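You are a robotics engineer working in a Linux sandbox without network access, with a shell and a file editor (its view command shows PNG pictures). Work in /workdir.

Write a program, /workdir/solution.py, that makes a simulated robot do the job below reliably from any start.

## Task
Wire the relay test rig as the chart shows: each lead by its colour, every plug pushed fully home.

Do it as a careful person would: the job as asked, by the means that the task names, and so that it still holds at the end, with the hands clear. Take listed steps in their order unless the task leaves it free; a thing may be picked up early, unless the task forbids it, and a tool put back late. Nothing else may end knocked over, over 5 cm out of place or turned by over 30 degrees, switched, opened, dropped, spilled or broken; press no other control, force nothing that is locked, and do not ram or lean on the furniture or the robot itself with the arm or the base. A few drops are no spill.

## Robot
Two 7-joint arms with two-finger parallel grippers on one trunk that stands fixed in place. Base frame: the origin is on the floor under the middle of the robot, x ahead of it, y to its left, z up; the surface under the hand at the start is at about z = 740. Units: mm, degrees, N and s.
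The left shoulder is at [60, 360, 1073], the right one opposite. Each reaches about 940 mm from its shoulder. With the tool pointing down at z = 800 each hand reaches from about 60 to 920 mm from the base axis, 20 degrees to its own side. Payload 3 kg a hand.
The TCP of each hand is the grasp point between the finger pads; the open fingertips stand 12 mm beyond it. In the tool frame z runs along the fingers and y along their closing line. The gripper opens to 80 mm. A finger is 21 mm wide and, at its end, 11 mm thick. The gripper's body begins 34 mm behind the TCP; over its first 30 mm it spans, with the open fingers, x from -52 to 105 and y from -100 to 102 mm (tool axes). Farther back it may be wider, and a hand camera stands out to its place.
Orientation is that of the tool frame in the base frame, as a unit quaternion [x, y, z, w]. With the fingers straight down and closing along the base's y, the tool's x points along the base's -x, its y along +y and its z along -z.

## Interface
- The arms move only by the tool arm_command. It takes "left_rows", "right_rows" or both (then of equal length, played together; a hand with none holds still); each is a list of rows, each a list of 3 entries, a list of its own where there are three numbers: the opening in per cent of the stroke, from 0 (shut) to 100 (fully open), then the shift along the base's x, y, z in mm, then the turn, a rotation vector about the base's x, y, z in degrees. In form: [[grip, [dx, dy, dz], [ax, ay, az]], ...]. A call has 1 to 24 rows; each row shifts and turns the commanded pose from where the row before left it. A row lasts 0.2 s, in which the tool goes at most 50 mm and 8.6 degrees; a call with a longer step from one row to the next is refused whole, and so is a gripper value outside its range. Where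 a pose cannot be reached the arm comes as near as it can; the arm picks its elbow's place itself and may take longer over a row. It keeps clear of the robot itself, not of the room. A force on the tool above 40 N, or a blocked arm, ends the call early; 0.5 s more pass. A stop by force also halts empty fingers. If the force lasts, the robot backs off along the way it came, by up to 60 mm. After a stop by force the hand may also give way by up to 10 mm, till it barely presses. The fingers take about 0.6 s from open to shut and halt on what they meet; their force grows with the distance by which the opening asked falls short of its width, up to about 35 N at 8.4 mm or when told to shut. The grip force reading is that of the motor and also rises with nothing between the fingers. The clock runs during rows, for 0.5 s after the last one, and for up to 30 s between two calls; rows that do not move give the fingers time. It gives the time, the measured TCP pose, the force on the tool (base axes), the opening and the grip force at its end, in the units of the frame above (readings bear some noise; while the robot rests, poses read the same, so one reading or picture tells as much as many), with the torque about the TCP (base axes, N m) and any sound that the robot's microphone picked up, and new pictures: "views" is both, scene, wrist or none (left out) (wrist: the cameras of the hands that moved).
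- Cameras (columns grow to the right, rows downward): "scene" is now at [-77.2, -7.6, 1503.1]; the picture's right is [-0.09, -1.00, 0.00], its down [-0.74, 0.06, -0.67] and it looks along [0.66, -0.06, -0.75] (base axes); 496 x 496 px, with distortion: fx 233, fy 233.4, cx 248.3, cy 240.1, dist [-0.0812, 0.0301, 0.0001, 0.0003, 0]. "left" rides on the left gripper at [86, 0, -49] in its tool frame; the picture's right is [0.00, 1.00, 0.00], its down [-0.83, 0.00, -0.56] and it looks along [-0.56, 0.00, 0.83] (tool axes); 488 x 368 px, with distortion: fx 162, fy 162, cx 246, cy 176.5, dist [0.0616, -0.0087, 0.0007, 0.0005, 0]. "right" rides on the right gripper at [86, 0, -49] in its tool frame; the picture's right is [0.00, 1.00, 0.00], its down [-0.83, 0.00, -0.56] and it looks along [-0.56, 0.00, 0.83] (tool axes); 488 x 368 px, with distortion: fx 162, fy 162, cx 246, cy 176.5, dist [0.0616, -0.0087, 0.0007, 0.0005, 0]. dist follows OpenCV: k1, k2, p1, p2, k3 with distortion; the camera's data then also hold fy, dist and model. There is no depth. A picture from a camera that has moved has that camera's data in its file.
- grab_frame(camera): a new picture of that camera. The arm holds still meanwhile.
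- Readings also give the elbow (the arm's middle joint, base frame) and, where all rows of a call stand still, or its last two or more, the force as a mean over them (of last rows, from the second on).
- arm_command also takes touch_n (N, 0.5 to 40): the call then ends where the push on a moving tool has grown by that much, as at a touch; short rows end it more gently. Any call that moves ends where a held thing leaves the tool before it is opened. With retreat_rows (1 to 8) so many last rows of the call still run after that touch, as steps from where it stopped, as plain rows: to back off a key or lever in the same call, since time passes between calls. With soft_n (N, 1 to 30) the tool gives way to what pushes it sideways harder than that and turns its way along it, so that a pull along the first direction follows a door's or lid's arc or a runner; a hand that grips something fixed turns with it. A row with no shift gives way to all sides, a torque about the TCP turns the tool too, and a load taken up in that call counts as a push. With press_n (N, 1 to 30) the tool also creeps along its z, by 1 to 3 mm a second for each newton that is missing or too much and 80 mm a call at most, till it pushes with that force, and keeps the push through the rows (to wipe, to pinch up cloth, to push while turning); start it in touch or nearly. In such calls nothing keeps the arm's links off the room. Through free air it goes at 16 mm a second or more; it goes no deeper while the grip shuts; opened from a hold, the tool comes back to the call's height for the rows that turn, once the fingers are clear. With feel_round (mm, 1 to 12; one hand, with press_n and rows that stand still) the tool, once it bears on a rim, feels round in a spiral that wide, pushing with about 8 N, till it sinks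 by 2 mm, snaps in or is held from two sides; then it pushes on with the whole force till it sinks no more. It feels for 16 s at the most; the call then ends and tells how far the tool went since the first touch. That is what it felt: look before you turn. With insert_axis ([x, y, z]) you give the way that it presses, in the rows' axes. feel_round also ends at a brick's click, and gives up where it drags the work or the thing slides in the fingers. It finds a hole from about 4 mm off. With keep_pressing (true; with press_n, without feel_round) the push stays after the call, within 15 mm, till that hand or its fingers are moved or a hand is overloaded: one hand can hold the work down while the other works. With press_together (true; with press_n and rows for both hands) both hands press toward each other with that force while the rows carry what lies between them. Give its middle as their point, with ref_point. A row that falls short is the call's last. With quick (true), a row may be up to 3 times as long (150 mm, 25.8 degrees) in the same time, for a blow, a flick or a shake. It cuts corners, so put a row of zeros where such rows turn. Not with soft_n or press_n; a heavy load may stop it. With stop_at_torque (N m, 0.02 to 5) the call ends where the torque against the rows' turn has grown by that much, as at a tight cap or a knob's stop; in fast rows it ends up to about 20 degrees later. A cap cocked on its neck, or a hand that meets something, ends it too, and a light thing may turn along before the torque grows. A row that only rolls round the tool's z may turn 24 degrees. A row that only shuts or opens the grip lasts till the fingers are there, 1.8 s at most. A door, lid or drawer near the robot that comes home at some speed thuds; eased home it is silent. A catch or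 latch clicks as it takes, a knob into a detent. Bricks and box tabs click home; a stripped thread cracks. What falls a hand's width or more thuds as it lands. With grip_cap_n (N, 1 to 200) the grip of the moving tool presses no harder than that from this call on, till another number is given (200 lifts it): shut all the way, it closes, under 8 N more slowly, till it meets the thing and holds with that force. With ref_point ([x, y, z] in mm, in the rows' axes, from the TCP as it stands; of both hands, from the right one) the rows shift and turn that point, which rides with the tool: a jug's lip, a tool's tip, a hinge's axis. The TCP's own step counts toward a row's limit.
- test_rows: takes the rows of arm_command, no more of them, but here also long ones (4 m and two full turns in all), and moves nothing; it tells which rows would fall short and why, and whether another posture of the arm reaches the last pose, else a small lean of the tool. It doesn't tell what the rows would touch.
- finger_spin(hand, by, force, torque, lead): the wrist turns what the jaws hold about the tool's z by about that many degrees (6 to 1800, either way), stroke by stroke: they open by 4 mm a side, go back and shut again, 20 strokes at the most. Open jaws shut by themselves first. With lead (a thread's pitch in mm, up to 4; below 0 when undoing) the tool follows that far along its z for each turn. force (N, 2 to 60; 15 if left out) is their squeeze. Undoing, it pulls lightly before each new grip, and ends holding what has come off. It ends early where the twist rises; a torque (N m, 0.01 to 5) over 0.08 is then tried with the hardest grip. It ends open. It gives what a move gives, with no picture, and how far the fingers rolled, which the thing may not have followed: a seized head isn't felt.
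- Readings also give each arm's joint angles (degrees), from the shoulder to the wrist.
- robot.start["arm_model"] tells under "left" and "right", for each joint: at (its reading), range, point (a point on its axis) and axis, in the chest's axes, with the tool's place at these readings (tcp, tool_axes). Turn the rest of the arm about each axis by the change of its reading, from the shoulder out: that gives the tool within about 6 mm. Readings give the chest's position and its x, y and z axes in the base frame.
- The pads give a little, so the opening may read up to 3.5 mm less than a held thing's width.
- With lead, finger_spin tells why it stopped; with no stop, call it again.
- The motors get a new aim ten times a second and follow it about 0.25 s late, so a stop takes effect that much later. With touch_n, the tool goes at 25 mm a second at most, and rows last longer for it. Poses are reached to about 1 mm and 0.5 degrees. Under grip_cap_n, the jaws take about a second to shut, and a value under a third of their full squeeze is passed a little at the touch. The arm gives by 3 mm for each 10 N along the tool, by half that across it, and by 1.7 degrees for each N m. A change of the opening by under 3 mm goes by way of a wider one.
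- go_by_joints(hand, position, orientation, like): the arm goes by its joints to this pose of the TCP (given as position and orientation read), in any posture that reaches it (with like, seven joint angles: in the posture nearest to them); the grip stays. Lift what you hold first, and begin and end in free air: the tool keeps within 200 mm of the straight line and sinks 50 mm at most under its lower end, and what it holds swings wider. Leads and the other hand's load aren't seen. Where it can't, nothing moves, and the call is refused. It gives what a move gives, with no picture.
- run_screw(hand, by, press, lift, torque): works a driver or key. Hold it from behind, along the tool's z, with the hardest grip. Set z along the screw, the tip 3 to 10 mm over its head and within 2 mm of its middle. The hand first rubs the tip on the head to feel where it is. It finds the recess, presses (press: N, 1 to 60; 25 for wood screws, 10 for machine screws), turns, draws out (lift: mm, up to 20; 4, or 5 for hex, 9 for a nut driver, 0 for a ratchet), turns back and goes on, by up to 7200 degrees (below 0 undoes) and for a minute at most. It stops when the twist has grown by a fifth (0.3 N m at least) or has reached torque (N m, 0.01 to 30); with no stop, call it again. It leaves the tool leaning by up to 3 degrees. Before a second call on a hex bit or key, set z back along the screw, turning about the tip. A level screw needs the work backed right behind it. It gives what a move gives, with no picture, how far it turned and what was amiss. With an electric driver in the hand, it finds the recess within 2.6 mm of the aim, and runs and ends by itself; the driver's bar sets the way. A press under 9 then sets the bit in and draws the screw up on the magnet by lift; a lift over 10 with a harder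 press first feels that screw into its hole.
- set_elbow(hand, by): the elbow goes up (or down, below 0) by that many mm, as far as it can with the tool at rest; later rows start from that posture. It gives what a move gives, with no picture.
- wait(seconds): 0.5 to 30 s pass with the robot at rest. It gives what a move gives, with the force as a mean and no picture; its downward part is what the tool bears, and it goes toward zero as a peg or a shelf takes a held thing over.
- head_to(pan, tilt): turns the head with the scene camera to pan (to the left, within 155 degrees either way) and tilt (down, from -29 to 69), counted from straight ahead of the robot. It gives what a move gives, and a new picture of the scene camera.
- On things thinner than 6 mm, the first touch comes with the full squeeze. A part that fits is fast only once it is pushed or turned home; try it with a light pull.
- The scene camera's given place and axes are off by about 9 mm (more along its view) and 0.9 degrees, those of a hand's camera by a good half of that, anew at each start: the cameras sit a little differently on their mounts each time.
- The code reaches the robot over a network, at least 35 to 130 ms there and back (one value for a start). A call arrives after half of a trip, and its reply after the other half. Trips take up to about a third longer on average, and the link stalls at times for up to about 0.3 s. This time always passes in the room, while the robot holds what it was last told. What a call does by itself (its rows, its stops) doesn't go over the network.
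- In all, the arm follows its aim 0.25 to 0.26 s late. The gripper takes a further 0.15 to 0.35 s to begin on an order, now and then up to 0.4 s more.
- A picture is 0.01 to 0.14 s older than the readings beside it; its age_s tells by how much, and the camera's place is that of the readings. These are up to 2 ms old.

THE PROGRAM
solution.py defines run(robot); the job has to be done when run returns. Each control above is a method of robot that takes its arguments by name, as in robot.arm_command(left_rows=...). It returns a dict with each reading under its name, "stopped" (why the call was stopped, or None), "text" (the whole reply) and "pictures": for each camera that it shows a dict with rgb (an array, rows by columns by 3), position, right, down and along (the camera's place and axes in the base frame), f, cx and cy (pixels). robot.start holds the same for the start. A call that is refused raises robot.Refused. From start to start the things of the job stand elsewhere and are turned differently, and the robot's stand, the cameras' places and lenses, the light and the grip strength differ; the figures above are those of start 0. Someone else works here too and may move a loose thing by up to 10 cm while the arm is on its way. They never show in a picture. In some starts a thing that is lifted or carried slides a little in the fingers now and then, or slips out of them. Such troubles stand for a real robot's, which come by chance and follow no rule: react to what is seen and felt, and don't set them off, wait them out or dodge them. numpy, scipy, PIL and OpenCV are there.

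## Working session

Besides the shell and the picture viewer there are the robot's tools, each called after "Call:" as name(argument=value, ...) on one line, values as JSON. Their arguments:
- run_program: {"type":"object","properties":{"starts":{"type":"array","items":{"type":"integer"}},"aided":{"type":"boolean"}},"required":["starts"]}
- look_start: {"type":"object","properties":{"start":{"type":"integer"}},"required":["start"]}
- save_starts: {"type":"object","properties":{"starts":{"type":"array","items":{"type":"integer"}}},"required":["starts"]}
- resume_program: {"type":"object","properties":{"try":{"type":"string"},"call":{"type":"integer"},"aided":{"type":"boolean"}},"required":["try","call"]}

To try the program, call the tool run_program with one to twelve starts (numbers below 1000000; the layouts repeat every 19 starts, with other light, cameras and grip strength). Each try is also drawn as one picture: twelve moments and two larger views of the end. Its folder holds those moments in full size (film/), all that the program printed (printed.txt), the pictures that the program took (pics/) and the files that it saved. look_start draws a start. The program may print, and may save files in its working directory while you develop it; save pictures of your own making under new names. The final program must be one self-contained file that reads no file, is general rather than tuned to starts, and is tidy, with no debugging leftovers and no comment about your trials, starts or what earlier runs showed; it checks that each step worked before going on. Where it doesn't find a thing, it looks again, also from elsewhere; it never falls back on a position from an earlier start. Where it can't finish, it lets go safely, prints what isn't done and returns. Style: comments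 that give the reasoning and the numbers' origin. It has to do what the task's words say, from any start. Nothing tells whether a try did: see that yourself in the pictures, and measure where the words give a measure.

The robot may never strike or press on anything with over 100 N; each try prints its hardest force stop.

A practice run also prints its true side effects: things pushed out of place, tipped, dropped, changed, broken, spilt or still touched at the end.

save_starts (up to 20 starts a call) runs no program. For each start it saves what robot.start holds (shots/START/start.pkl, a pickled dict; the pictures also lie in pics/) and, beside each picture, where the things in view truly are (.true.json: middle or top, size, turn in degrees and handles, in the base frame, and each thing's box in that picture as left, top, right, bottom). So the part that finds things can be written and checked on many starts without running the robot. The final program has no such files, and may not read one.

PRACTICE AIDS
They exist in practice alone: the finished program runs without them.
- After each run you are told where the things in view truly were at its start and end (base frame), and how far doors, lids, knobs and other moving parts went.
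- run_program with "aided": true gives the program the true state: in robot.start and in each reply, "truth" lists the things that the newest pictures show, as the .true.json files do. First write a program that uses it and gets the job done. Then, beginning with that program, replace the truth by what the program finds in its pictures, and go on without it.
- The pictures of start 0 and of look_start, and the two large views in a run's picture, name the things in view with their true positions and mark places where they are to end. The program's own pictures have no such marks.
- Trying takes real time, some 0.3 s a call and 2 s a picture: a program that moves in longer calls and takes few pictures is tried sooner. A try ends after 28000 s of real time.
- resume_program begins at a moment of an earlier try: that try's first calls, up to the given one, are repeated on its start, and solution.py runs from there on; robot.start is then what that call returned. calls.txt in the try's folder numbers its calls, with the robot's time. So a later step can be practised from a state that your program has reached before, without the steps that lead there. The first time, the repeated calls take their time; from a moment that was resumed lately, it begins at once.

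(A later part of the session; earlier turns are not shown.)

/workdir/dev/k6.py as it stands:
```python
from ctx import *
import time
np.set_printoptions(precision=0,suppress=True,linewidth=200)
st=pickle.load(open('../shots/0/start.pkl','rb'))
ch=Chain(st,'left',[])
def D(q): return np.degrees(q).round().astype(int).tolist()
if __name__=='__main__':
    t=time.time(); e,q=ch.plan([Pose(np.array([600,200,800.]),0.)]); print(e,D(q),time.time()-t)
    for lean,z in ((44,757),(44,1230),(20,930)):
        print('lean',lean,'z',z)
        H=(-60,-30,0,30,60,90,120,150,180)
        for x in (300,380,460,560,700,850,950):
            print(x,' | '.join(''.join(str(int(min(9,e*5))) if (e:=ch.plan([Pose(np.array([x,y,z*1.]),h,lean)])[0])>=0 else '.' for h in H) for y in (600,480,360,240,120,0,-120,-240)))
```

```bash
cd /workdir && sed -n 330,640p src/g_job.py; cat dev/rec.py dev/ctx.py dev/k12.py dev/sum.sh
```

```text
        offsets = patch(np.arange(0, max(last - front, 1), 10), np.arange(280, 400, 10))
        spots = offsets * (1, sign) + (front, grip.socket.box.sockets()[grip.socket.number][1])
        cost = 30 * self.bench.read(cv2.GaussianBlur(self.bench.others(grip.plug.colour), (0, 0), 25), spots)
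        cost += np.linalg.norm(offsets - (15, 350), axis=1) / 200 + np.minimum(grip.arm.chain.strain(spots, 70.0 * sign), 2) / 2
        return at_height(spots[cost.argmin()], TABLE)

    def plug_ways(self, grip):
        """Ways to where the hand sees the socket, and on into it. A loose lead is laid out on the way."""
        socket, lean, walls = grip.socket, grip.pose.lean, obstacles(self.boxes)
        roll = stance_at(socket, walls, lean).roll
        then = [before_socket(socket, lean, roll), socket_pose(socket, SHOULDER - 4, DROP, lean, roll)]
        facing = socket_pose(socket, STAND_OFF, CARRY_Z - SOCKET_Z, lean)
        landing = self.landing(grip) if self.bench.loose(grip.plug.colour) == 2 else None
        for outward in (0, 15, 30):
            end = facing._replace(heading=facing.heading + outward * grip.arm.sign)
            if not outward or clearance(walls, end, 20.0) > 10:
                for way in [self.route(grip.pose, end)] if landing is None else self.hung_ways(grip, landing, end):
                    yield way, then

    def fetch_ways(self, grip):
        """Ways to free spots from which the plug can be taken in line, even once the other sockets are full."""
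        plug, bench = grip.plug, self.bench
        walls = obstacles(self.boxes, [socket for socket in self.empty() if socket != grip.socket])
        x, y, heading = (a.ravel() for a in np.meshgrid(np.arange(-210, -50, 11.0), np.arange(-500, 501, 12.5),
                                                        np.arange(-135, 136, 15.0)))
        spots = np.c_[x + bench.middle[0], y + bench.middle[1], np.full(len(x), GRIP_Z)]
        moved, turned = np.linalg.norm(spots - plug.middle, axis=1), wrap(heading - plug.heading)
        cost = (turned / 65) ** 2 + moved / 250      # the stiff lead swings a plug back that is turned much
        cost[moved + np.abs(turned) < 45] = np.inf
        cost += grip.arm.chain.strain(spots, grip.pose.heading + turned, grip.hold.lean)
        for swing in (0, -turned / 3):
            cost += self.arms[self.side(plug.colour) < 0].chain.strain(spots, heading + swing)
        for socket in self.wiring[plug.colour]:
            if socket.number in socket.box.filled:
                cost[np.linalg.norm(spots - socket_pose(socket, BODY + BOOT, 0.0).point, axis=1) > CABLE - 30] = np.inf
        for old in self.setbacks:
            cost += 0.5 * (np.linalg.norm(spots - old.plug.middle, axis=1) < 30)
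        keep = np.argsort(cost)[:min(4000, np.isfinite(cost).sum())]
        for hold, weight in ((HOLDS[0], 2.0), (grip.hold, 0.7)):
            cost[keep] += weight * clutter(bench, plug.colour, spots[keep], heading[keep], hold)
        offered = []
        for n in keep[np.argsort(cost[keep])]:
            pose = grip_pose(spots[n], heading[n], grip.hold)
            if (all(np.linalg.norm(spots[n] - spots[m]) + abs(heading[n] - heading[m]) > 40 for m in offered)
                    and all(clearance(walls, grip_pose(spots[n], heading[n] + swing, HOLDS[0]), 22.0) > 12
                            for swing in (0, -turned[n] / 3))
                    and clearance(walls, pose, grip.hold.opening) > 8):
                offered.append(n)
                yield self.route(grip.pose, pose), []

    # -- Handling ------------------------------------------------------------
    def sight_plug(self, grip, radius):
        """The same grip on the plug as a new picture shows it; None if it is gone or worse off."""
        shown = [p for p in self.bench.update([grip.arm.look()], radius)
                 if p.colour == grip.plug.colour and np.linalg.norm(p.middle - grip.plug.middle) < 40
                 and abs(wrap(p.heading - grip.plug.heading)) < 40]
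        new = next((g for plug in shown for g in self.grips(plug, grip.arm, grip.hold, obstacles(self.boxes))
                    if g.errand == grip.errand), None)
        say('  sighted', [(p.middle, round(p.heading), round(p.fit, 2)) for p in shown], new and round(new.cost, 2))
        if not new or new.cost > grip.cost + 1:
            return None
        return new._replace(pose=new.pose._replace(heading=grip.pose.heading + wrap(new.pose.heading - grip.pose.heading)))

    def approach(self, grip):
        """Brings the open fingers just over a plug, looking twice on the way in case it was moved."""
        arm = grip.arm
        self.use(arm)
        arm.opening = grip.hold.opening
        grip = arm.travel(lifted(grip.pose, HIGH)) and self.sight_plug(grip, 450.0)
        if not grip or not arm.carry(lifted(grip.pose, HIGH), lifted(grip.pose, GRIP_Z + 35), mm=35, rest=1):
            return None
        return self.sight_plug(grip, 130.0)

    def take(self, grip):
        """Grips the plug and lifts it. Returns how far its axis runs under the TCP, or None."""
        arm, hold = grip.arm, grip.hold
        over = lifted(grip.pose, hold.z + 14)
        if not arm.ready(over, grip.pose) or not arm.move(over, mm=12, rest=1):
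            return None
        arm.settle(over)
        if arm.move(arm.aim._replace(point=arm.aim.point - 14 * UP), mm=4, rest=1, touch_n=3.5) and not hold.lean:
            arm.settle(grip.pose)
        short = arm.read('position')[2] - hold.z
        say('  down', arm.read('position') - grip.pose.point, arm.read('force'))
        if short > 6:      # on top of a plug
            return None
        arm.set_grip(0.0)
        say('  shut', arm.read('grip_width'), arm.read('finger_force'), arm.read('force'), arm.read('position') - grip.pose.point)
        narrow, wide = hold.widths
        if narrow < arm.read('grip_width') < wide:
            self.bench.forget(grip.plug.colour)
            self.stowed.pop(grip.plug.colour, None)
            if arm.move(lifted(arm.aim, GRIP_Z + 30), mm=12) and narrow < arm.read('grip_width') < wide:
                return DROP + short
            self.set_down(arm, hold.z, hold.opening)
        else:
            arm.set_grip(hold.opening)
        return None

    def set_down(self, arm, z, opening):
        """Lowers the hand to z or till it or its load touches, and opens it."""
        if arm.read('grip_width') > 2:
            if arm.aim.point[2] > z + 26:
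                arm.carry(lifted(arm.aim, z + 25), mm=25)
            if arm.aim.point[2] < z + 30 and arm.ready(lifted(arm.aim, z)):
                arm.move(lifted(arm.aim, z + 0.5), mm=5, touch_n=3.5)
        arm.set_grip(opening)

    def plug_in(self, grip, drop):
        """From before the socket: finds the hole and pushes the plug home. True once it is in."""
        arm, socket, colour, lean = grip.arm, grip.socket, grip.plug.colour, grip.pose.lean
        lookout = arm.aim
        # The picture doesn't tell how the plug tips in the fingers, so a miss is tried again higher and lower.
        for rise in (drop, drop + 4.5, drop - 4.5):
            view = arm.look()
            shoulder = held_shoulder(view, colour, drop)
            say('  held', shoulder, arm.read('grip_width'), TRUTH(arm, colour))
            if not shoulder or not SHOULDER - 8 < shoulder < SHOULDER + 5 or not self.resight(view, socket):
                return False
            stance, way = stance_at(socket, obstacles(self.boxes), lean, shoulder), along(socket.box.heading)
            say('  stance', stance)
            if stance.room < 0 and shoulder < SHOULDER - 2:      # it has slid, and the palm needs that length
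                return False

            def pose(depth):
                return socket_pose(socket, shoulder + PIN - depth, rise, lean, stance.roll)

            def depth():
                return (arm.read('position') - pose(0).point) @ way

            arm.heard, found = '', False
            clear = before_socket(socket, lean, stance.roll, rise)
            if arm.carry(clear, mm=18) and arm.ready(pose(-15), pose(PIN)) and arm.move(pose(-15), pose(-5), mm=15, rest=1):
                arm.settle(pose(-5))
                say('  before', arm.read('position') - pose(-5).point, arm.read('force'), TRUTH(arm, colour), socket.box.sockets()[socket.number])
                arm.move(arm.aim._replace(point=arm.aim.point + 10 * way), mm=1.5, touch_n=3.0)
                say('  touch %.1f' % depth(), arm.read('position') - pose(depth()).point)
                arm.press(way, 10.0, 5, feel_round=5.0)
                say('  felt %.1f' % depth(), arm.read('position') - pose(depth()).point, arm.heard)
                found = depth() > 4
                if found and self.push_home(arm, socket, depth):
                    return True
                arm.move(arm.aim._replace(point=arm.aim.point - (depth() + 12) * way), mm=6)
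            arm.carry(clear, lookout, mm=20, rest=1)
            if found:
                break
        return False

    def push_home(self, arm, socket, depth):
        """The spring pin takes about 8 N and the lightest instrument slides at 15, so a
        plug that binds is rocked in instead of pushed harder. It snaps as it gets home."""
        way = along(socket.box.heading)
        arm.press(way, 10.0, 8)
        for degrees in (2.0, 3.5, 5.0, 5.0, 5.0, 5.0, 5.0):
            say('  pushed %.1f' % depth(), arm.read('force'), arm.read('torque') * 10, arm.heard)
            if 'snap' in arm.heard:
                break
            arm.wiggle(way, 10.0, socket.box.sockets()[socket.number] + 4 * way, degrees)
        return 'snap' in arm.heard or depth() > PIN - 2

    def leave(self, arm, socket):
        """Lets go of a plug in its socket and draws the fingers off it, up and back."""
        arm.set_grip(20.0)
        way = along(socket.box.heading)
        off = arm.aim._replace(point=arm.aim.point - 14 * way + 16 * rolled_up(arm.aim.heading, arm.aim.roll))
        arm.move(off, mm=14)
        arm.carry(off._replace(point=at_height(off.point - 20 * way, HIGH - 25)), mm=20)

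    def inspect(self, arm, socket):
        """Looks down on a socket and those beside it: {socket: mm short of home}.
        A plug that isn't there counts as loose again."""
        pose = socket_pose(socket, 65.0, HIGH - SOCKET_Z)
        poses = [pose._replace(heading=pose.heading + outward * arm.sign) for outward in (0, 20, 40)]
        view = self.look_from(arm, *(poses[n] for n in np.argsort(-np.minimum(arm.chain.best(poses), 0.3), kind='stable')))
        short, box = {}, socket.box
        for k, colour in list(box.filled.items()) if view else ():
            if abs(k - socket.number) <= 1:
                out = standing_out(view, Socket(box, k), colour)
                say('  seat', colour, box.name, k, out)
                if out is None:
                    del box.filled[k]
                else:
                    short[Socket(box, k)] = out
        return short

    def reseat(self, arm, socket, short):
        """Takes hold of a plug that stands out of its socket and pushes it again."""
        stance = stance_at(socket, obstacles(self.boxes))
        over, pose = (socket_pose(socket, SHOULDER + short + back, DROP + up, stance.lean, stance.roll)
                      for back, up in ((14, 25), (0, 0)))
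        arm.opening, arm.heard = 20.0, ''
        if arm.carry(lifted(over, HIGH), over, mm=20) and arm.ready(pose) and arm.move(pose, mm=5, touch_n=5.0):
            arm.set_grip(0.0)
            self.push_home(arm, socket, lambda: PIN - short + (arm.read('position') - pose.point) @ along(pose.heading))
        self.leave(arm, socket)

    def check(self, arm, socket):
        """True if the plug is home, if need be after pushing it twice more."""
        for attempt in range(3):
            short = self.inspect(arm, socket).get(socket)
            if short is None or short < 2.5:
                return short is not None
            if attempt < 2:
                self.reseat(arm, socket, short)
        return False

    def handle(self, grip):
        """One errand with one plug. False if it came to nothing."""
        say('%.0f' % grip.arm.reply['time'], 'GRIP', grip.errand, grip.plug.colour, grip.plug.middle, round(grip.plug.heading), grip.arm.side, grip.hold.turn, round(grip.hold.lean), grip.socket.box.name, grip.socket.number)
        grip = self.approach(grip)
        way = grip and self.way(grip, grip.arm.joints())
        if not way:
            return False
        arm, socket, colour, lane = grip.arm, grip.socket, grip.plug.colour, self.free_lane(grip.plug.colour)
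        drop = self.take(grip)
        if not drop:
            return False
        self.fetched[colour] = self.fetched[colour] + 1 if grip.errand == 'fetch' else 0
        plugging, hung = grip.errand == 'plug', max(pose.point[2] for pose in way) > HIGH
        carried = arm.carry(*(way if plugging else way[:-1]), mm=32, span=6 if hung else 1, rest=1)
        say('  carried', carried, arm.read('joint angles'), arm.read('grip_width'))
        if carried and not plugging:
            if grip.errand == 'stow':
                self.stowed[colour] = lane
            self.set_down(arm, way[-1].point[2], grip.hold.opening)
            return True
        if carried and self.plug_in(grip, drop):
            socket.box.filled[socket.number] = colour
            self.leave(arm, socket)
            home = self.check(arm, socket)
            say('  IN', home, TRUTH(arm, colour))
            return home
        # Whatever went wrong, a plug that is still held is laid on a free spot.
        if arm.read('grip_width') > 2:
            here = grip.plug._replace(middle=arm.aim.point, heading=arm.aim.heading + grip.hold.turn)
            way = self.way(grip._replace(plug=here, pose=arm.aim, errand='fetch'), arm.joints())
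            arm.carry(*(way or [])[:-1], mm=32)
        self.set_down(arm, grip.hold.z, grip.hold.opening)
        return False

    def unseated(self):
        """Goes over all the plugs once more, since later leads may have pulled at them."""
        sockets = [Socket(box, k) for box in self.boxes for k in sorted(box.filled)]
        bad = []
        for socket in sorted(sockets, key=lambda s: s.box.sockets()[s.number][1]):
            arm = self.arms[0 if socket.box.sockets()[socket.number][1] > 0 else 1]
            if socket.number in socket.box.filled and not self.check(arm, socket):
                bad.append(socket)
        return [socket for socket in bad if socket.number in socket.box.filled]

    def wire(self):
        """Works till all sockets are full or no way is left; returns the plugs that aren't home."""
        searches = 0
        for _ in range(45):
            if not self.empty():
                unseated = self.unseated()
                if not self.empty():
                    return unseated
            grip = self.choose()
            lost = [c for c in COLOURS if self.bench.loose(c) and not self.bench.plugs[c]]
            if searches < 6 and (not grip or (lost and grip.errand == 'plug')):
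                say('SEARCH', lost)
                dx, z = ((0, 40), (40, 10), (-40, 80))[searches % 3]
                for arm in self.arms:
                    self.overview(arm, [(dx + x, y) for x, y in ((220, 480), (0, 480), (-185, 420), (-185, 180), (-185, -60))], HIGH + z)
                searches += 1
            elif grip:
                worked = self.handle(grip)
                if not worked:
                    say('  SETBACK')
                    self.setbacks.append(grip)
                self.look_after(grip, worked)
            else:
                break
        return self.unseated()

    def look_after(self, grip, worked):
        """Looks where the lead has gone, and at those that it may have moved."""
        arm, colour = grip.arm, grip.plug.colour
        if not self.bench.loose(colour):
            return
        if arm.carry(lifted(arm.aim, max(arm.aim.point[2], HIGH)), mm=30, rest=1):
            self.bench.update([arm.look()])
        spots = [(-185, 300)]
        if colour in self.stowed or not worked:
            spots.insert(0, (0, 480))
        if self.in_front() or not worked:
            spots += [(-185, 50), (-185, -200)]
        self.overview(arm, spots)

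    def run(self):
        """Does the job; returns what is left undone."""
        front = self.find_jig()
        if front is None or not any(self.find_instruments(front, back) for back in (0, 30, -20)):
            return ['the instruments were not found']
        if not self.read_wiring():
            return ['the chart could not be read']
        unseated = self.wire()
        return [f'{colour} plug not home in {socket.box.name} {socket.box.terminals[socket.number][0]}'
                for colour in COLOURS for socket in self.wiring[colour] if socket in self.empty() + unseated]


def run(robot):
    job = Job(robot)
    undone = job.run()
    for arm in job.arms:
        arm.park()
    print('Not done: ' + '; '.join(undone) if undone else 'The rig is wired as the chart shows.')

import pickle,time,traceback
class Rec:
    def __init__(s,r): s.r=r; s.log=[]; s.start=r.start; s.Refused=r.Refused; s.n=0
    def __getattr__(s,n):
        f=getattr(s.r,n)
        def g(**k):
            s.n+=1
            try: rep=f(**k)
            except s.Refused as e:
                say('    refused',n,np.round(k.get('position',0)),str(e)[:100]); raise
            if n!='test_rows':
                rep['call']=(s.n,n,k); s.log.append(rep)
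                st=rep['stopped'] or ''
                if (st and 'as much as was asked' not in st and 'it sank' not in st) or 'out of reach' in rep['text']: say('    !',n,st[:110],[l[:160] for l in rep['text'].split('\n') if 'reach' in l])
                if rep.get('heard','snap')!='snap': say('    heard',rep['heard'])
            elif 'every row' not in rep['text']: say('    ?',rep['text'][28:150])
            return rep
        return g
LOGF=open('q.txt','w'); REC=[]
def say(*a): print('[%d]'%(REC[0].n if REC else 0),*a,file=LOGF,flush=True)
def TRUTH(arm,colour):
    p=arm.read('position'); T=[t for t in arm.reply.get('truth',[]) if t['name']==colour+' banana plug']
    if not T: return ''
    t=min(T,key=lambda t:np.linalg.norm(t['centre']-p)); d=t['centre']-p; h=arm.aim.heading
    return 'true',t['centre'],np.array([d@along(h)+8,d@along(h+90),d[2]]),t.get('tilt')
np.set_printoptions(precision=1,suppress=True,linewidth=200,legacy='1.25')
_run=run
def run(robot):
    r=Rec(robot); REC.append(r)
    try: _run(r)
    except Exception: say(traceback.format_exc()); print('CRASH')
    pickle.dump(r.log,open('log.pkl','wb'))
# offline context of a run: boxes and mounts from q.txt, views by my call number
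from off import *
from pic import load
import re
g=loadsrc(); g['say']=print; g['TRUTH']=lambda *a:''; globals().update({k:v for k,v in g.items() if k!='run'})
np.set_printoptions(precision=2,suppress=True,linewidth=200,legacy='1.25')
def context(run):
    log=load(run); q=open(glob.glob(f'/workdir/runs/{run}{"" if "start" in run else "*"}/q.txt')[0]).read()
    l=[l for l in q.split('\n') if ' survey ' in l][-1]; A=[np.array(eval(a)) for a in re.findall(r'array\((\[.*?\])\)',l)]
    boxes=[Instrument(n,p) for n,p in zip(('jig','supply','meter'),A)]; M={'left':A[3],'right':A[4],'scene':np.zeros(6)}
    def view(n):
        r=[r for r in log if r['call'][0]>=n and r.get('pictures')][0]; c=list(r['pictures'])[0]; v=View(r,c,M[c]); v.reply=r; return v
    return log,boxes,view
C={'green':(0,200,0),'black':(255,255,255),'red':(255,0,0),'yellow':(255,220,0),'blue':(60,90,255)}
def paint(sc,plugs=()):
    im=sum(sc.shares[c][...,None]*np.array(C[c]) for c in COLOURS)+(~sc.seen)[...,None]*50.
    im=np.ascontiguousarray(np.clip(im,0,255).astype(np.uint8))
    for p in plugs:
        q=(placed(np.array([[-17,-9],[-17,9],[17,9],[35,0],[17,-9.]]),p.middle,p.heading)-sc.low)[:,::-1]
        cv2.polylines(im,[(q*8).round().astype(np.int32)],True,(255,0,255),1,cv2.LINE_AA,3)
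    return im[::-1,::-1]
from k11 import *
def true_plugs(i):
    R=plugs(i); out=[]
    for c,ce,t in R:
        other=[x[1] for x in R if x[0]==c and x[1] is not ce][0]
        # yaw is that of the 12 x 14 x 52 box lying down; take the axis that is nearest to the lead's direction
        d=np.degrees(np.arctan2(*(ce-other)[1::-1])); h=min((t['yaw']+k*90 for k in (-3,-1,1,3)),key=lambda a:abs(wrap(a-d)))
        out.append(Plug(c,ce-9*along(wrap(h)),wrap(h),t['yaw']))
    return out
if __name__=='__main__':
  for i in range(19):
    B=layout(i); W=obstacles(B); row=[]
    for p in true_plugs(i):
        if p.colour!='black': continue
        d=min(b.distance(p.middle) for b in B); r=[]
        for lean,turn,op in ((44,70,54),(52,70,54),(52,76,60),(50,82,70)):
            r.append(max(min(clearance(W,Pose(at_height(p.middle-2*along(p.heading),GRIP_Z),p.heading-t,lean),op),9+headroom(Pose(at_height(p.middle,GRIP_Z+20),0,lean),op)) for t in (turn,-turn,180-turn,turn-180) if abs(wrap(p.heading-t))<70))
        row.append('h%4.0f d%4.0f room %s'%(p.heading,d,np.array(r)))
    print(i,' | '.join(row))
#!/bin/bash
# short story of a run
grep -E 'GRIP|SETBACK|SEARCH|  IN|spot|refused|!|heard|Traceback|Error' $1/q.txt | grep -v 'heard pop' | sed -E "s/\('true'.*//; s/ +/ /g; s/ 746\. ?//; s/ 756\.7//; s/arm_command stopped in row//; s/\(the readings.*//" | cut -c1-${2:-110} | awk '{ if ($0 ~ /GRIP|SEARCH/) printf "\n%s", $0; else {sub(/^\[[0-9]+\]/,""); printf " |%s", $0} } END {print ""}'
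```

```bash
cd /workdir && cat src/b_rig.py src/c_chart.py src/d_leads.py
```

```text
# ---------------------------------------------------------------------------
# The instruments and their sockets
# ---------------------------------------------------------------------------
class Instrument:
    """pose is x, y of the front panel's middle and the heading into the panel."""

    def __init__(self, name, pose):
        self.name, self.pose = name, np.array(pose, float)
        self.width, self.depth, self.height, self.pitch, self.terminals = INSTRUMENTS[name]
        self.filled = {}     # terminal number: colour of the plug in it

    @property
    def heading(self):
        return self.pose[2]

    def sockets(self, pose=None):
        x, y, heading = self.pose if pose is None else pose
        count = len(self.terminals)
        left = ((count - 1) / 2 - np.arange(count)) * self.pitch
        return np.array([x, y, SOCKET_Z]) + left[:, None] * along(heading + 90)

    def local(self, points):
        """Points as (into the panel, to the left, above the table)."""
        axes = np.stack([along(self.heading), along(self.heading + 90), UP], 1)
        return (points - at_height(self.pose, TABLE)) @ axes

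    def distance(self, points):
        c = self.local(points)
        out = np.stack([np.abs(c[..., 0] - self.depth / 2) - self.depth / 2,
                        np.abs(c[..., 1]) - self.width / 2, c[..., 2] - self.height], -1)
        return np.linalg.norm(np.maximum(out, 0), axis=-1) + np.minimum(out.max(-1), 0)

    def hides(self, eye, points, spare=0.0):
        """Whether the case, grown by spare, lies between the eye and the points."""
        a = self.local(eye)
        d = self.local(points) - a
        d[np.abs(d) < 1e-6] = 1e-6
        t0 = (np.array([-spare, -self.width / 2 - spare, -50]) - a) / d
        t1 = (np.array([self.depth + spare, self.width / 2 + spare, self.height + spare]) - a) / d
        enter, leave = np.minimum(t0, t1).max(-1), np.maximum(t0, t1).min(-1)
        return (enter < leave) & (enter < 1) & (leave > 0)


def rough_jig(view):
    """Middle of the jig's front panel to about 25 mm, from the head camera:
    the green circuit board on the pale blue lid. None if there is none."""
    step, lid = 4.0, TABLE + INSTRUMENTS['jig'][2]
    x, y = np.meshgrid(np.arange(350, 1150, step), np.arange(-600, 600, step), indexing='ij')
    rgb, seen = view.sample(np.stack([x, y, np.full_like(x, lid)], -1))
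    middle = seen & (x < 870) & (np.abs(y) < 400)
    if not middle.any():
        return None
    r, g, b = np.moveaxis(rgb / np.median(rgb[middle], 0), -1, 0)
    green = np.clip((g - np.maximum(r, b)) / 0.12, 0, 1) * seen
    blue = np.clip((b - r) / 0.15, 0, 1) * (b > g) * seen
    score = cv2.blur(green, (25, 19)) * cv2.blur(blue, (61, 39))     # board 100 x 76, lid 244 x 156
    best = np.unravel_index(score.argmax(), score.shape)
    if score[best] < 0.04:
        return None
    return np.array([x[best] - INSTRUMENTS['jig'][1] / 2, y[best]])


def disc_evidence(view, centres, heading):
    """How much each point looks like the middle of a socket's disc (-0.5 to 1,
    0 where unseen), per disc colour. Every disc is darker than the panel round
    it in red or in green, all the way round; lettering isn't."""
    turn = np.arange(8) * np.pi / 4
    ring = np.cos(turn)[:, None] * along(heading + 90) + np.sin(turn)[:, None] * UP
    rgb, seen = view.sample(centres[..., None, :] + np.concatenate([0.6 * DISC * ring, 1.35 * DISC * ring]))
    level = np.log(rgb[..., :2].min(-1))
    rise = np.sort(level[..., 8:] - level[..., :8], -1)
    score = np.clip((rise[..., 0] + rise[..., 1]) / 0.3, -0.5, 1)
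    r, g, b = np.moveaxis(np.log(rgb[..., :8, :].mean(-2) / rgb[..., 8:, :].mean(-2)), -1, 0)
    fits = {'green': g - r > 0.25, 'red': r - g > 0.35}
    plain = ~fits['green'] & ~fits['red']
    fits.update(black=plain & (g < -0.55), grey=plain & (g > -0.75))
    return {colour: np.where(fit, score, np.minimum(score, 0)) * seen.all(-1) for colour, fit in fits.items()}


def find_row(views, name, near, reach, headings, slack=0):
    """Best pose of an instrument's row of sockets within reach (x, y) of near,
    with each disc's evidence. slack (grid steps) lets the views disagree."""
    step, row = 2.0, Instrument(name, (0, 0, 0))
    rim = np.max([np.abs(row.sockets((0, 0, h))[0, :2]) for h in headings], 0) + 2 * step
    xs, ys = (np.arange(-r, r + step, step) + c for c, r in zip(near, reach + rim))
    grid = np.stack(np.meshgrid(xs, ys, [SOCKET_Z], indexing='ij'), -1)[:, :, 0]
    maps = {}
    for view in views:
        for colour, score in disc_evidence(view, grid, float(np.mean(headings))).items():
            score = cv2.dilate(score.astype(np.float32), np.ones((2 * slack + 1,) * 2, np.uint8))
            maps[colour] = maps.get(colour, 0) + score
    i, j = (rim / step).astype(int)
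    best = None
    for heading in headings:
        offsets = (row.sockets((0, 0, heading))[:, :2] / step).round().astype(int)
        parts = np.array([maps[colour][i + di:len(xs) - i + di, j + dj:len(ys) - j + dj]
                          for (di, dj), (_, colour) in zip(offsets, row.terminals)])
        total = cv2.blur(np.minimum(parts, 1 + 0.3 * parts).sum(0), (3, 3))
        a, b = np.unravel_index(total.argmax(), total.shape)
        if best is None or total[a, b] > best[0]:
            best = total[a, b], np.array([xs[i + a], ys[j + b], heading]), parts[:, a, b]
    return best[1:]


def sight_sockets(view, box, reach=14.0):
    """[(view, box, terminal number, pixel)] for the discs that show whole."""
    eye = view.pose()[0]
    pose, evidence = find_row([view], box.name, box.pose[:2], reach, box.heading + np.array([-3.0, 0.0, 3.0]))
    across, up = np.meshgrid(*[np.arange(-16, 16.1, 0.5)] * 2)
    left, found = along(pose[2] + 90), []
    for k, centre in enumerate(box.sockets(pose)):
        sight = centre - eye
        if k in box.filled or evidence[k] < 0.5 or sight @ along(pose[2]) < 0.3 * np.linalg.norm(sight):
            continue
        for _ in range(3):
            rgb, seen = view.sample(centre + across[..., None] * left + up[..., None] * UP)
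            level, radius = rgb[..., :2].min(-1), np.hypot(across, up)
            panel = np.median(level[(radius > DISC + 2) & (radius < DISC + 4.5)])
            disc = np.median(level[(radius > 5) & (radius < DISC - 2)])
            share = np.clip(((panel - level) / max(panel - disc, 1.0) - 0.25) * 2, 0, 1)
            share[radius < 5] = 1.0     # the metal collar and the hole
            share[radius > DISC + 3] = 0.0
            shift = np.array([(share * across).sum(), (share * up).sum()]) / share.sum()
            centre = centre + shift[0] * left + shift[1] * UP
        area = share.sum() * 0.25 / (np.pi * DISC ** 2)
        if seen[radius < DISC + 3].all() and 0.75 < area < 1.3 and np.hypot(*shift) < 0.5:
            found.append((view, box, k, view.project(centre[None])[0]))
    return found


def adjust(sightings, boxes, mounts):
    """Fit the instruments' poses and the hand cameras' mounts to the sighted
    discs, in place. A mount is known to about 4 mm (8 along the view) and 0.6
    degrees, a disc's middle to 0.3 pixels. Returns each sighting's miss in pixels."""
    start = np.concatenate([box.pose for box in boxes] + list(mounts.values()))
    count = 3 * len(boxes)
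    spread = np.concatenate([np.tile([30.0, 30.0, 10.0], len(boxes)), np.tile([4.0, 4.0, 8.0, 0.6, 0.6, 0.6], len(mounts))])
    prior = np.concatenate([start[:count], np.zeros(6 * len(mounts))])
    groups = {}
    for n, (view, box, k, pixel) in enumerate(sightings):
        groups.setdefault((view, box), []).append(n)
    number = np.array([s[2] for s in sightings])
    pixels = np.array([s[3] for s in sightings])

    def misses(values):
        pose = dict(zip(boxes, values[:count].reshape(-1, 3)))
        mount = dict(zip(mounts, values[count:].reshape(-1, 6)))
        out = np.zeros((len(sightings), 2))
        for (view, box), ns in groups.items():
            out[ns] = view.project(box.sockets(pose[box])[number[ns]], mount.get(view.camera)) - pixels[ns]
        return out

    fit = start
    for loss in ('soft_l1', 'cauchy'):
        fit = least_squares(lambda v: np.concatenate([misses(v).ravel() / 0.3, (v - prior) / spread]),
                            fit, loss=loss, f_scale=2.5, x_scale=spread).x
    for box, pose in zip(boxes, fit[:count].reshape(-1, 3)):
        box.pose = pose
    for mount, values in zip(mounts.values(), fit[count:].reshape(-1, 6)):
        mount[:] = values
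    return np.linalg.norm(misses(fit), axis=1)

# ---------------------------------------------------------------------------
# The chart
# ---------------------------------------------------------------------------
def read_chart(view, jig):
    """{colour: its two (instrument, terminal number)}, or None if unreadable.

    The chart draws all twelve terminals in one row: a dot in the lead's colour
    where one goes, a ring where none does. A reading counts only if the twelve
    marks are evenly spread and show each colour exactly twice."""
    step = 1.5
    # Seen on an upright plane about where the chart stands, the row is straight.
    z, y = np.meshgrid(np.arange(1350, 850, -step), jig.pose[1] + np.arange(400, -400, -step), indexing='ij')
    rgb, seen = view.sample(np.stack([np.full_like(y, jig.pose[0] + 260), y, z], -1))
    paper = cv2.blur(cv2.dilate(cv2.blur(rgb, (5, 5)), np.ones((21, 21), np.uint8)), (21, 21))
    ratio = rgb / paper
    ink = cv2.GaussianBlur(np.clip(1 - ratio.min(-1), 0, 1) * seen, (0, 0), 3.0)
    shares = colour_shares(cv2.blur(ratio, (3, 3)))
    peaks = np.argwhere((ink >= cv2.dilate(ink, np.ones((5, 5), np.uint8))) & (ink > 0.15))
    if len(peaks) < 12:
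        return None
    table = np.array([shares[c][tuple(peaks.T)] for c in COLOURS])
    kind = np.where(table.max(0) > 0.6, table.argmax(0), len(COLOURS))
    strength = ink[tuple(peaks.T)]
    terminals = [(name, k) for name, spec in INSTRUMENTS.items() for k in range(len(spec[-1]))]
    # The gap between two instruments is a fifth wider than that inside one.
    slots = np.cumsum([1.2 if k == 0 else 1.0 for _, k in terminals])
    slots = (slots - slots[0]) / (slots[-1] - slots[0])
    span = peaks[None] - peaks[:, None]
    wide = (span[..., 1] * step > 240) & (span[..., 1] * step < 480) & (np.abs(span[..., 0]) < 0.15 * span[..., 1])
    first, last = np.nonzero(wide)
    miss, nearest = cKDTree(peaks).query(peaks[first, None] + slots[:, None] * span[first, last, None])
    counts = (kind[nearest][..., None] == np.arange(len(COLOURS))).sum(1)
    valid = (miss.max(1) < 0.033 * span[first, last, 1]) & (counts == 2).all(1)
    if not valid.any():
        return None
    row = kind[nearest[np.where(valid, strength[nearest].sum(1) - 0.03 * miss.sum(1), -np.inf).argmax()]]
    return {colour: [terminals[n] for n in np.flatnonzero(row == c)] for c, colour in enumerate(COLOURS)}

# ---------------------------------------------------------------------------
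# The leads on the table
# ---------------------------------------------------------------------------
class Plug(namedtuple('Plug', 'colour middle heading fit')):
    """middle is that of the body, heading the way the pin points."""

    def at(self, ahead):
        return self.middle + np.asarray(ahead)[..., None] * along(self.heading)


def patch(ahead, aside):
    return np.stack(np.meshgrid(ahead, aside, indexing='ij'), -1).reshape(-1, 2).astype(float)


def placed(shape, point, heading):
    """Points (ahead, to the left) put down at a point and heading; both may be arrays."""
    heading = np.asarray(heading, float)
    return (np.asarray(point)[..., None, :2] + shape[:, :1] * along(heading)[..., None, :2]
            + shape[:, 1:] * along(heading + 90)[..., None, :2])


def table_shares(view, boxes, points):
    """A picture laid on a grid of points (1 mm) just over the table: per lead
    colour how much of each it covers, and which of them the picture shows."""
    eye, low = view.pose()[0], points[0, 0]
    rgb, seen = view.sample(points)
    seen &= np.linalg.norm(points - eye, axis=-1) < 1.9 * (eye[2] - low[2])     # within 58 degrees of straight down
    for box in boxes:
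        seen[seen] = ~box.hides(eye, points[seen], 3.0)
        behind = box.local(points)
        seen &= (behind[..., 0] < 0) | (np.abs(behind[..., 1]) > box.width / 2)     # the chart's dark foot is there
    seen = seen.astype(np.uint8)
    for box in boxes:
        for socket in box.sockets()[list(box.filled)]:     # plugs in sockets hide the table, too
            outline = placed(patch((0, -BODY - BOOT - 4), (-11, 11)), socket, box.heading) - eye[:2]
            outline = eye[:2] + outline * (eye[2] - low[2]) / (eye[2] - SOCKET_Z) - low[:2]
            cv2.fillConvexPoly(seen, cv2.convexHull(outline[:, ::-1].round().astype(np.int32)), 0)
    seen = seen > 0
    bright = rgb[seen & (rgb.sum(-1) >= np.median(rgb[seen].sum(-1)))] if seen.any() else np.ones((1, 3))
    ratio = rgb / np.median(bright, 0)
    # The bare table's brightness: what is left when dark things under 31 mm wide are closed over.
    level = np.where(seen, cv2.blur(ratio.min(-1), (3, 3)), 0).astype(np.float32)
    bare = cv2.morphologyEx(level, cv2.MORPH_CLOSE, cv2.getStructuringElement(cv2.MORPH_ELLIPSE, (31, 31)))
    shares = colour_shares(ratio / np.maximum(bare, 0.3)[..., None])
    shares = {colour: (share * seen).astype(np.float32) for colour, share in shares.items()}
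    # Gloss makes a black plug look hollow from straight above.
    black = cv2.morphologyEx(shares.pop('black') * (bare > 0.4), cv2.MORPH_CLOSE, cv2.getStructuringElement(cv2.MORPH_ELLIPSE, (9, 9)))
    shares['black'] = np.clip(black - sum(shares.values()), 0, 1)
    return shares, seen


def window(low, high, origin):
    return tuple(slice(int(a), int(b)) for a, b in zip(low - origin, high - origin))


class Scan:
    """The table between two corners, 1 mm a pixel; each spot is from the nearest picture that shows it."""

    def __init__(self, views, boxes, low, high):
        self.low, self.z = low, TABLE + PLUG_RADIUS
        x, y = np.meshgrid(*(np.arange(a, b) for a, b in zip(low, high)), indexing='ij')
        points = np.stack([x, y, np.full_like(x, self.z)], -1)
        self.shares = {colour: np.zeros(x.shape, np.float32) for colour in COLOURS}
        self.sight = np.full(points.shape, 1e4)      # from the camera to each spot
        for view in views:
            eye = view.pose()[0]
            part = window(*(np.clip(np.floor(eye[:2] + side * 1.62 * (eye[2] - self.z)), low, high) for side in (-1, 1)), low)
            if min(x[part].shape) < 40:
                continue
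            shares, seen = table_shares(view, boxes, points[part])
            sight = points[part] - eye
            nearer = seen & (np.linalg.norm(sight, axis=-1) < np.linalg.norm(self.sight[part], axis=-1))
            self.sight[part][nearer] = sight[nearer]
            for colour in COLOURS:
                self.shares[colour][part][nearer] = shares[colour][nearer]
        self.seen = self.sight[..., 2] < 0
        self.any = np.clip(sum(self.shares.values()), 0, 1)

    def read(self, layer, points):
        index = np.moveaxis(points[..., :2] - self.low, -1, 0)
        return map_coordinates(layer.astype(np.float32, copy=False), index, order=1)

    def plugs(self, colour):
        """The plugs of a colour, best first: a bar as wide as a plug's body, with
        its colour at neither side nor in front, and the lead going on behind."""
        own = self.shares[colour]
        covered = np.maximum(own, 0.6 * self.any)     # another lead may lie across it
        thick = cv2.blur(own, (9, 9))
        seeds = np.argwhere(thick[::2, ::2] > 0.7) * 2 + self.low
        seeds = seeds[np.argsort(-self.read(cv2.blur(own, (21, 21)), seeds))[:2500]]
        body, tail = patch(np.arange(-15, 16, 5), (-4, 0, 4)), patch((-22, -26, -30), (-1.5, 1.5))
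        flanks = patch(np.arange(-15, 16, 7.5), (-10, 10))
        front, waist = patch((22, 26), (-5, -3.5, 3.5, 5)), patch((-24, -28), (-6, 6))
        lead = patch((23, 29, 35, 40), (-1, 1))
        headings = np.arange(-180, 180, 10.0)

        def mean(layer, shape):
            return self.read(layer, placed(shape, seeds[:, None], headings)).mean(-1)

        if not len(seeds):
            return []
        fill = 0.5 * (mean(own, body) + mean(covered, body))
        shape = fill - 0.6 * mean(own, flanks) - 0.35 * mean(own, front) - 0.2 * mean(own, waist)
        score = shape + 0.25 * (mean(covered, tail) - mean(own, lead))
        score[(fill < 0.7) | (shape < 0.55)] = 0
        found = []
        while score.max() > 0.75:
            n, k = np.unravel_index(score.argmax(), score.shape)
            plug = self._refine(Plug(colour, at_height(seeds[n], self.z), headings[k], score[n, k]))
            score[(np.linalg.norm(seeds - seeds[n], axis=1) < 22) | (np.linalg.norm(seeds - plug.at(-25.0)[:2], axis=1) < 22)] = 0
            if self.shows(plug):
                found.append(plug)
        return found

    def shows(self, plug):
        return self.read(self.seen, placed(patch((-22, 0, 24), (-6, 6)), plug.middle, plug.heading)).min() > 0.9

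    def _refine(self, plug):
        """Centres the plug on its body's outline and sets it by the shoulder."""
        own = self.shares[plug.colour]
        ahead, aside = np.arange(-13, 14, 2.0), np.arange(-10, 10.1, 0.5)
        for _ in range(3):
            cut = self.read(own, placed(patch(ahead, aside), plug.middle, plug.heading)).reshape(len(ahead), -1)
            width = cut.sum(1) + 1e-6
            whole = np.exp(-((width - np.percentile(width, 65)) / 3) ** 2) + 0.02
            slope, offset = np.polyfit(ahead, cut @ aside / width, 1, w=whole)
            plug = plug._replace(middle=plug.middle + offset * along(plug.heading + 90),
                                 heading=plug.heading + np.degrees(np.arctan(slope)))
            ends = np.arange(8, 26, 0.5)
            cut = self.read(own, placed(patch(ends, (-4, 4)), plug.middle, plug.heading)).reshape(len(ends), -1)
            shoulder = ends[0] + 0.5 * np.clip(cut.mean(1) / 0.9, 0, 1).sum()
            # Seen at a slant, the body's height draws its outline out.
            sight = self.sight[tuple(np.clip(plug.middle[:2] - self.low, 0, np.subtract(own.shape, 1)).astype(int))]
            shoulder -= 0.8 * PLUG_RADIUS * abs(sight @ along(plug.heading) / sight[2])
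            plug = plug._replace(middle=plug.at(float(np.clip(shoulder - BODY / 2, -2, 2))))
        return plug._replace(heading=wrap(plug.heading))


class Bench:
    """The newest view of every spot round the instruments, and the loose plugs there."""

    def __init__(self, boxes):
        self.boxes = boxes
        self.middle = np.mean([box.pose[:2] for box in boxes], 0)
        # The bench ends 265 mm before the panels, 420 behind them and 610 to each side.
        self.low, size = np.floor(self.middle - (320, 595)), (720, 1190)
        self.high = self.low + size
        self.shares = {colour: np.full(size, 0.03, np.float32) for colour in COLOURS}     # unseen isn't quite free
        self.plugs = {colour: [] for colour in COLOURS}
        self.sums = {}

    def loose(self, colour):
        """How many plugs of this lead are not in a socket."""
        return 2 - sum(list(box.filled.values()).count(colour) for box in self.boxes)

    def update(self, views, radius=450.0):
        """Takes in pictures; returns the plugs that they show."""
        if not views:
            return []
        eyes = np.array([view.pose()[0][:2] for view in views])
        low, high = (np.clip(np.floor(corner), self.low, self.high) for corner in (eyes.min(0) - radius, eyes.max(0) + radius))
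        if (high - low).min() < 40:
            return []
        scan = Scan(views, self.boxes, low, high)
        shown, self.sums = [], {}
        for colour in COLOURS:
            self.shares[colour][window(low, high, self.low)][scan.seen] = scan.shares[colour][scan.seen]
            new = scan.plugs(colour) if self.loose(colour) else []
            old = [p for p in self.plugs[colour]
                   if not scan.shows(p) and all(np.linalg.norm(p.middle - q.middle) > 30 for q in new)]
            # A plug fits by 1 or more; two strands of a lead side by side come to 0.9 at most.
            self.plugs[colour] = sorted(new + old, key=lambda p: p.fit < 0.92)[:self.loose(colour)]
            shown += [p for p in self.plugs[colour] if any(p is q for q in new)]
        return shown

    def forget(self, colour):
        """For a lead that has been picked up."""
        self.shares[colour][:], self.plugs[colour], self.sums = 0.0, [], {}

    def read(self, layer, points):
        return map_coordinates(layer, np.moveaxis(points[..., :2] - self.low, -1, 0), order=1, cval=0.1)

    def others(self, colour, width=1):
        """How much the leads of other colours cover each spot; with a width of 7, only their plugs."""
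        if (colour, width) not in self.sums:
            kernel = cv2.getStructuringElement(cv2.MORPH_ELLIPSE, (width, width))
            self.sums[colour, width] = np.minimum(sum(cv2.morphologyEx(share, cv2.MORPH_OPEN, kernel)
                                                      for c, share in self.shares.items() if c != colour), 1)
        return self.sums[colour, width]

    def trace(self, colour):
        """Points along a loose lead from shoulder to shoulder: the cheapest way on a 2 mm
        grid, where its own colour costs least and the bare table most."""
        own, others = self.shares[colour][::2, ::2], self.others(colour)[::2, ::2]
        cost = (1 + (1 - own) * (24 - 18 * others)).ravel()
        index = np.arange(cost.size).reshape(own.shape)
        pairs = ((index[1:], index[:-1]), (index[:, 1:], index[:, :-1]),
                 (index[1:, 1:], index[:-1, :-1]), (index[1:, :-1], index[:-1, 1:]))
        a, b = (np.concatenate([pair[k].ravel() for pair in pairs]) for k in (0, 1))
        length = np.concatenate([np.full(pair[0].size, step) for pair, step in zip(pairs, (1, 1, 1.41, 1.41))])
        start, end = (index[tuple(((plug.middle[:2] - self.low) / 2).astype(int))] for plug in self.plugs[colour])
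        graph = coo_matrix((length * (cost[a] + cost[b]), (a, b)), shape=(cost.size,) * 2)
        before = dijkstra(graph, directed=False, indices=start, return_predecessors=True)[1]
        way = [end]
        while way[-1] != start:
            way.append(before[way[-1]])
        bodies = [plug.at(np.arange(2, 15, 2.0))[:, :2] for plug in self.plugs[colour]]
        return np.concatenate([self.low + 2 * np.stack(np.unravel_index(way, own.shape), -1)] + bodies)

    def covered(self):
        """Per loose lead, about how many others lie on it: where two cross,
        the upper one shows on the track of the lower, and not the other way round."""
        tracks = {c: self.trace(c) for c in COLOURS if len(self.plugs[c]) == 2}
        hidden = {(lower, upper): 2 * np.clip(self.read(self.shares[upper], track) - self.read(self.shares[lower], track), 0, 1).sum()
                  for lower, track in tracks.items() for upper in COLOURS}
        say('  hidden', {a[:3] + '<' + b[:3]: round(float(v), 1) for (a, b), v in hidden.items() if v > 0.5})
        # A lead is 4 mm thick. Where a plug doesn't show, something may well lie on it.
        return {lower: sum(np.clip((hidden[lower, upper] - hidden.get((upper, lower), 0)) / 4, 0, 1) for upper in COLOURS)
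                if lower in tracks else 0.6 for lower in COLOURS}


def plug_profile(view, colour, origin, heading, ahead):
    """A plug's colour sampled on a level plane through origin, along a line
    and 10 mm to each side: an array of len(ahead) by 41. Gloss is closed over."""
    wide = np.arange(-40, 40.1, 0.5)
    points = placed(patch(ahead, wide), origin, heading)
    rgb, seen = view.sample(np.c_[points, np.full(len(points), origin[2])])
    pale = rgb[seen & (rgb.sum(-1) >= np.percentile(rgb[seen].sum(-1), 70))] if seen.any() else np.ones((1, 3))
    share = colour_shares(rgb / np.median(pale, 0))[colour].reshape(len(ahead), -1)
    return cv2.morphologyEx(share.astype(np.float32), cv2.MORPH_CLOSE, np.ones((1, 15), np.uint8))[:, np.abs(wide) <= 10]
```

```bash
cd /workdir/dev && sed -i "s/^ch=Chain(st,'left',\[\])$/ch=None/" k6.py && cat k11.py | head -20 && timeout 550 python3 t13.py 16 8 9 17 0 2 13 14
```

```text
from k7 import *
import json
def plugs(i):
    T=json.load(open(glob.glob(f'../shots/{i}/pics/*scene*.true.json')[0])); T=T if isinstance(T,list) else T.get('things',T)
    out=[]
    for c in COLOURS:
        ps=[t for t in T if t['name']==c+' banana plug']
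        for t in ps:
            ce=np.array(t.get('centre',t.get('middle')),float); out.append((c,ce,t))
    return out
if __name__=='__main__':
    print(plugs(13)[2])
init 15.302289009094238
16 [531. -26.] stow [8]x350 h20 [4]x350 h-20 [7]x350 h20 [6]x350 h-20 [10]x350 h20
     bla[6] [-1 -1 -1]!! [6] yel[-2 -1 -0 3] nogrip!! [-0 -0 -1]!! gre[-1 4] nogrip!! [-1 0 0] blu[-2 -2 -2 -2 -2 -2]!! nogrip!! [-1 -1 -1]!! red[6] [-0 -0 -0]!! [7] 14s
8 [ 537. -114.] stow [10]x350 h20 [7]x330 h-40 [10]x350 h20 [8]x340 h-40 [9]x350 h20
     bla[9] [2 2 2] [9] yel[-2 -1 -1 -0 -0 4] [-6 -6 -6]!! [-0 -0 -0]!! gre[7] [-8 -8 -8]!! [6] blu[-2 -2 -1 -2 -1 -1]!! [-1 -0 -0]!! [-0 -1 0] red[6] [-1 -1 -1]!! [10] 19s
9 [527. -32.] stow [9]x350 h20 [4]x350 h-20 [7]x350 h20 [6]x350 h-20 nogrip!!
     yel[-2 -1 -1 3] nogrip!! [-1 -0 0] gre[4] [-0 -0 -0]!! [0 2 5] blu[-2 -2 -2 -2 -2 -2]!! [-4 -4 -4]!! [-1 0 1] red[3 3] [-0 -0 -0]!! [7] 11s
17 [ 540. -122.] stow [8]x350 h20 [8]x330 h-20 [10]x350 h20 [6]x340 h-40 [9]x350 h20
     bla[9] [4] [10] yel[-1 -1 -1 -1 -2 -1]!! [-7 -7 -7]!! [-0 0 1] gre[8] [-9 -9 -9]!! [9] blu[-6 -6 -6 -6 -6 -6]!! [ 0 -2 -0] [-0 -0 1] red[8] [-1 -1 -1]!! [10] 15s
0 [581.  39.] stow [7]x320 h20 [4]x330 h-20 [8]x330 h20 [4]x340 h-20 nogrip!!
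     yel[4] [-7 -7 -7]!! [6] gre[-5 -5 -5 -5 -5 -5]!! [0 0 0] [4 5] blu[-3 -3 -3 -3 -3 -3]!! [-7 -7 -7]!! [7] red[-5 -5 -5 -5 -5 -5]!! [-6 -6 -6]!! [5] 8s
2 [675.  26.] stow [8]x230 h20 [4]x230 h-20 [8]x240 h20 [5]x240 h-20 [7]x250 h20
     bla[3 3 3 3] [4] [4] yel[5] [10] [10] gre[4 4] [10] [10] blu[-2 -2 -2 -2 -2 -2]!! [10] [10] red[3 3] [5] [5] 8s
13 [730. -32.] stow [8]x190 h20 [5]x170 h-40 [8]x190 h20 [4]x180 h-40 nogrip!!
     yel[4] [10] [10] gre[4] [10] [10] blu[2 2 2 2 2] [10] [10] red[-5 -5 -5 -5 -5 -5]!! [10] [10] 7s
14 [766.  19.] stow [9]x140 h20 [4]x140 h-20 [8]x150 h20 [4]x150 h-20 nogrip!!
     yel[4] [10] [10] gre[4 4] [10] [10] blu[-3 -3 -3 -3 -3 -3]!! [10] [10] red[-6 -6 -6 -6 -6 -6]!! [10] [10] 6s
```

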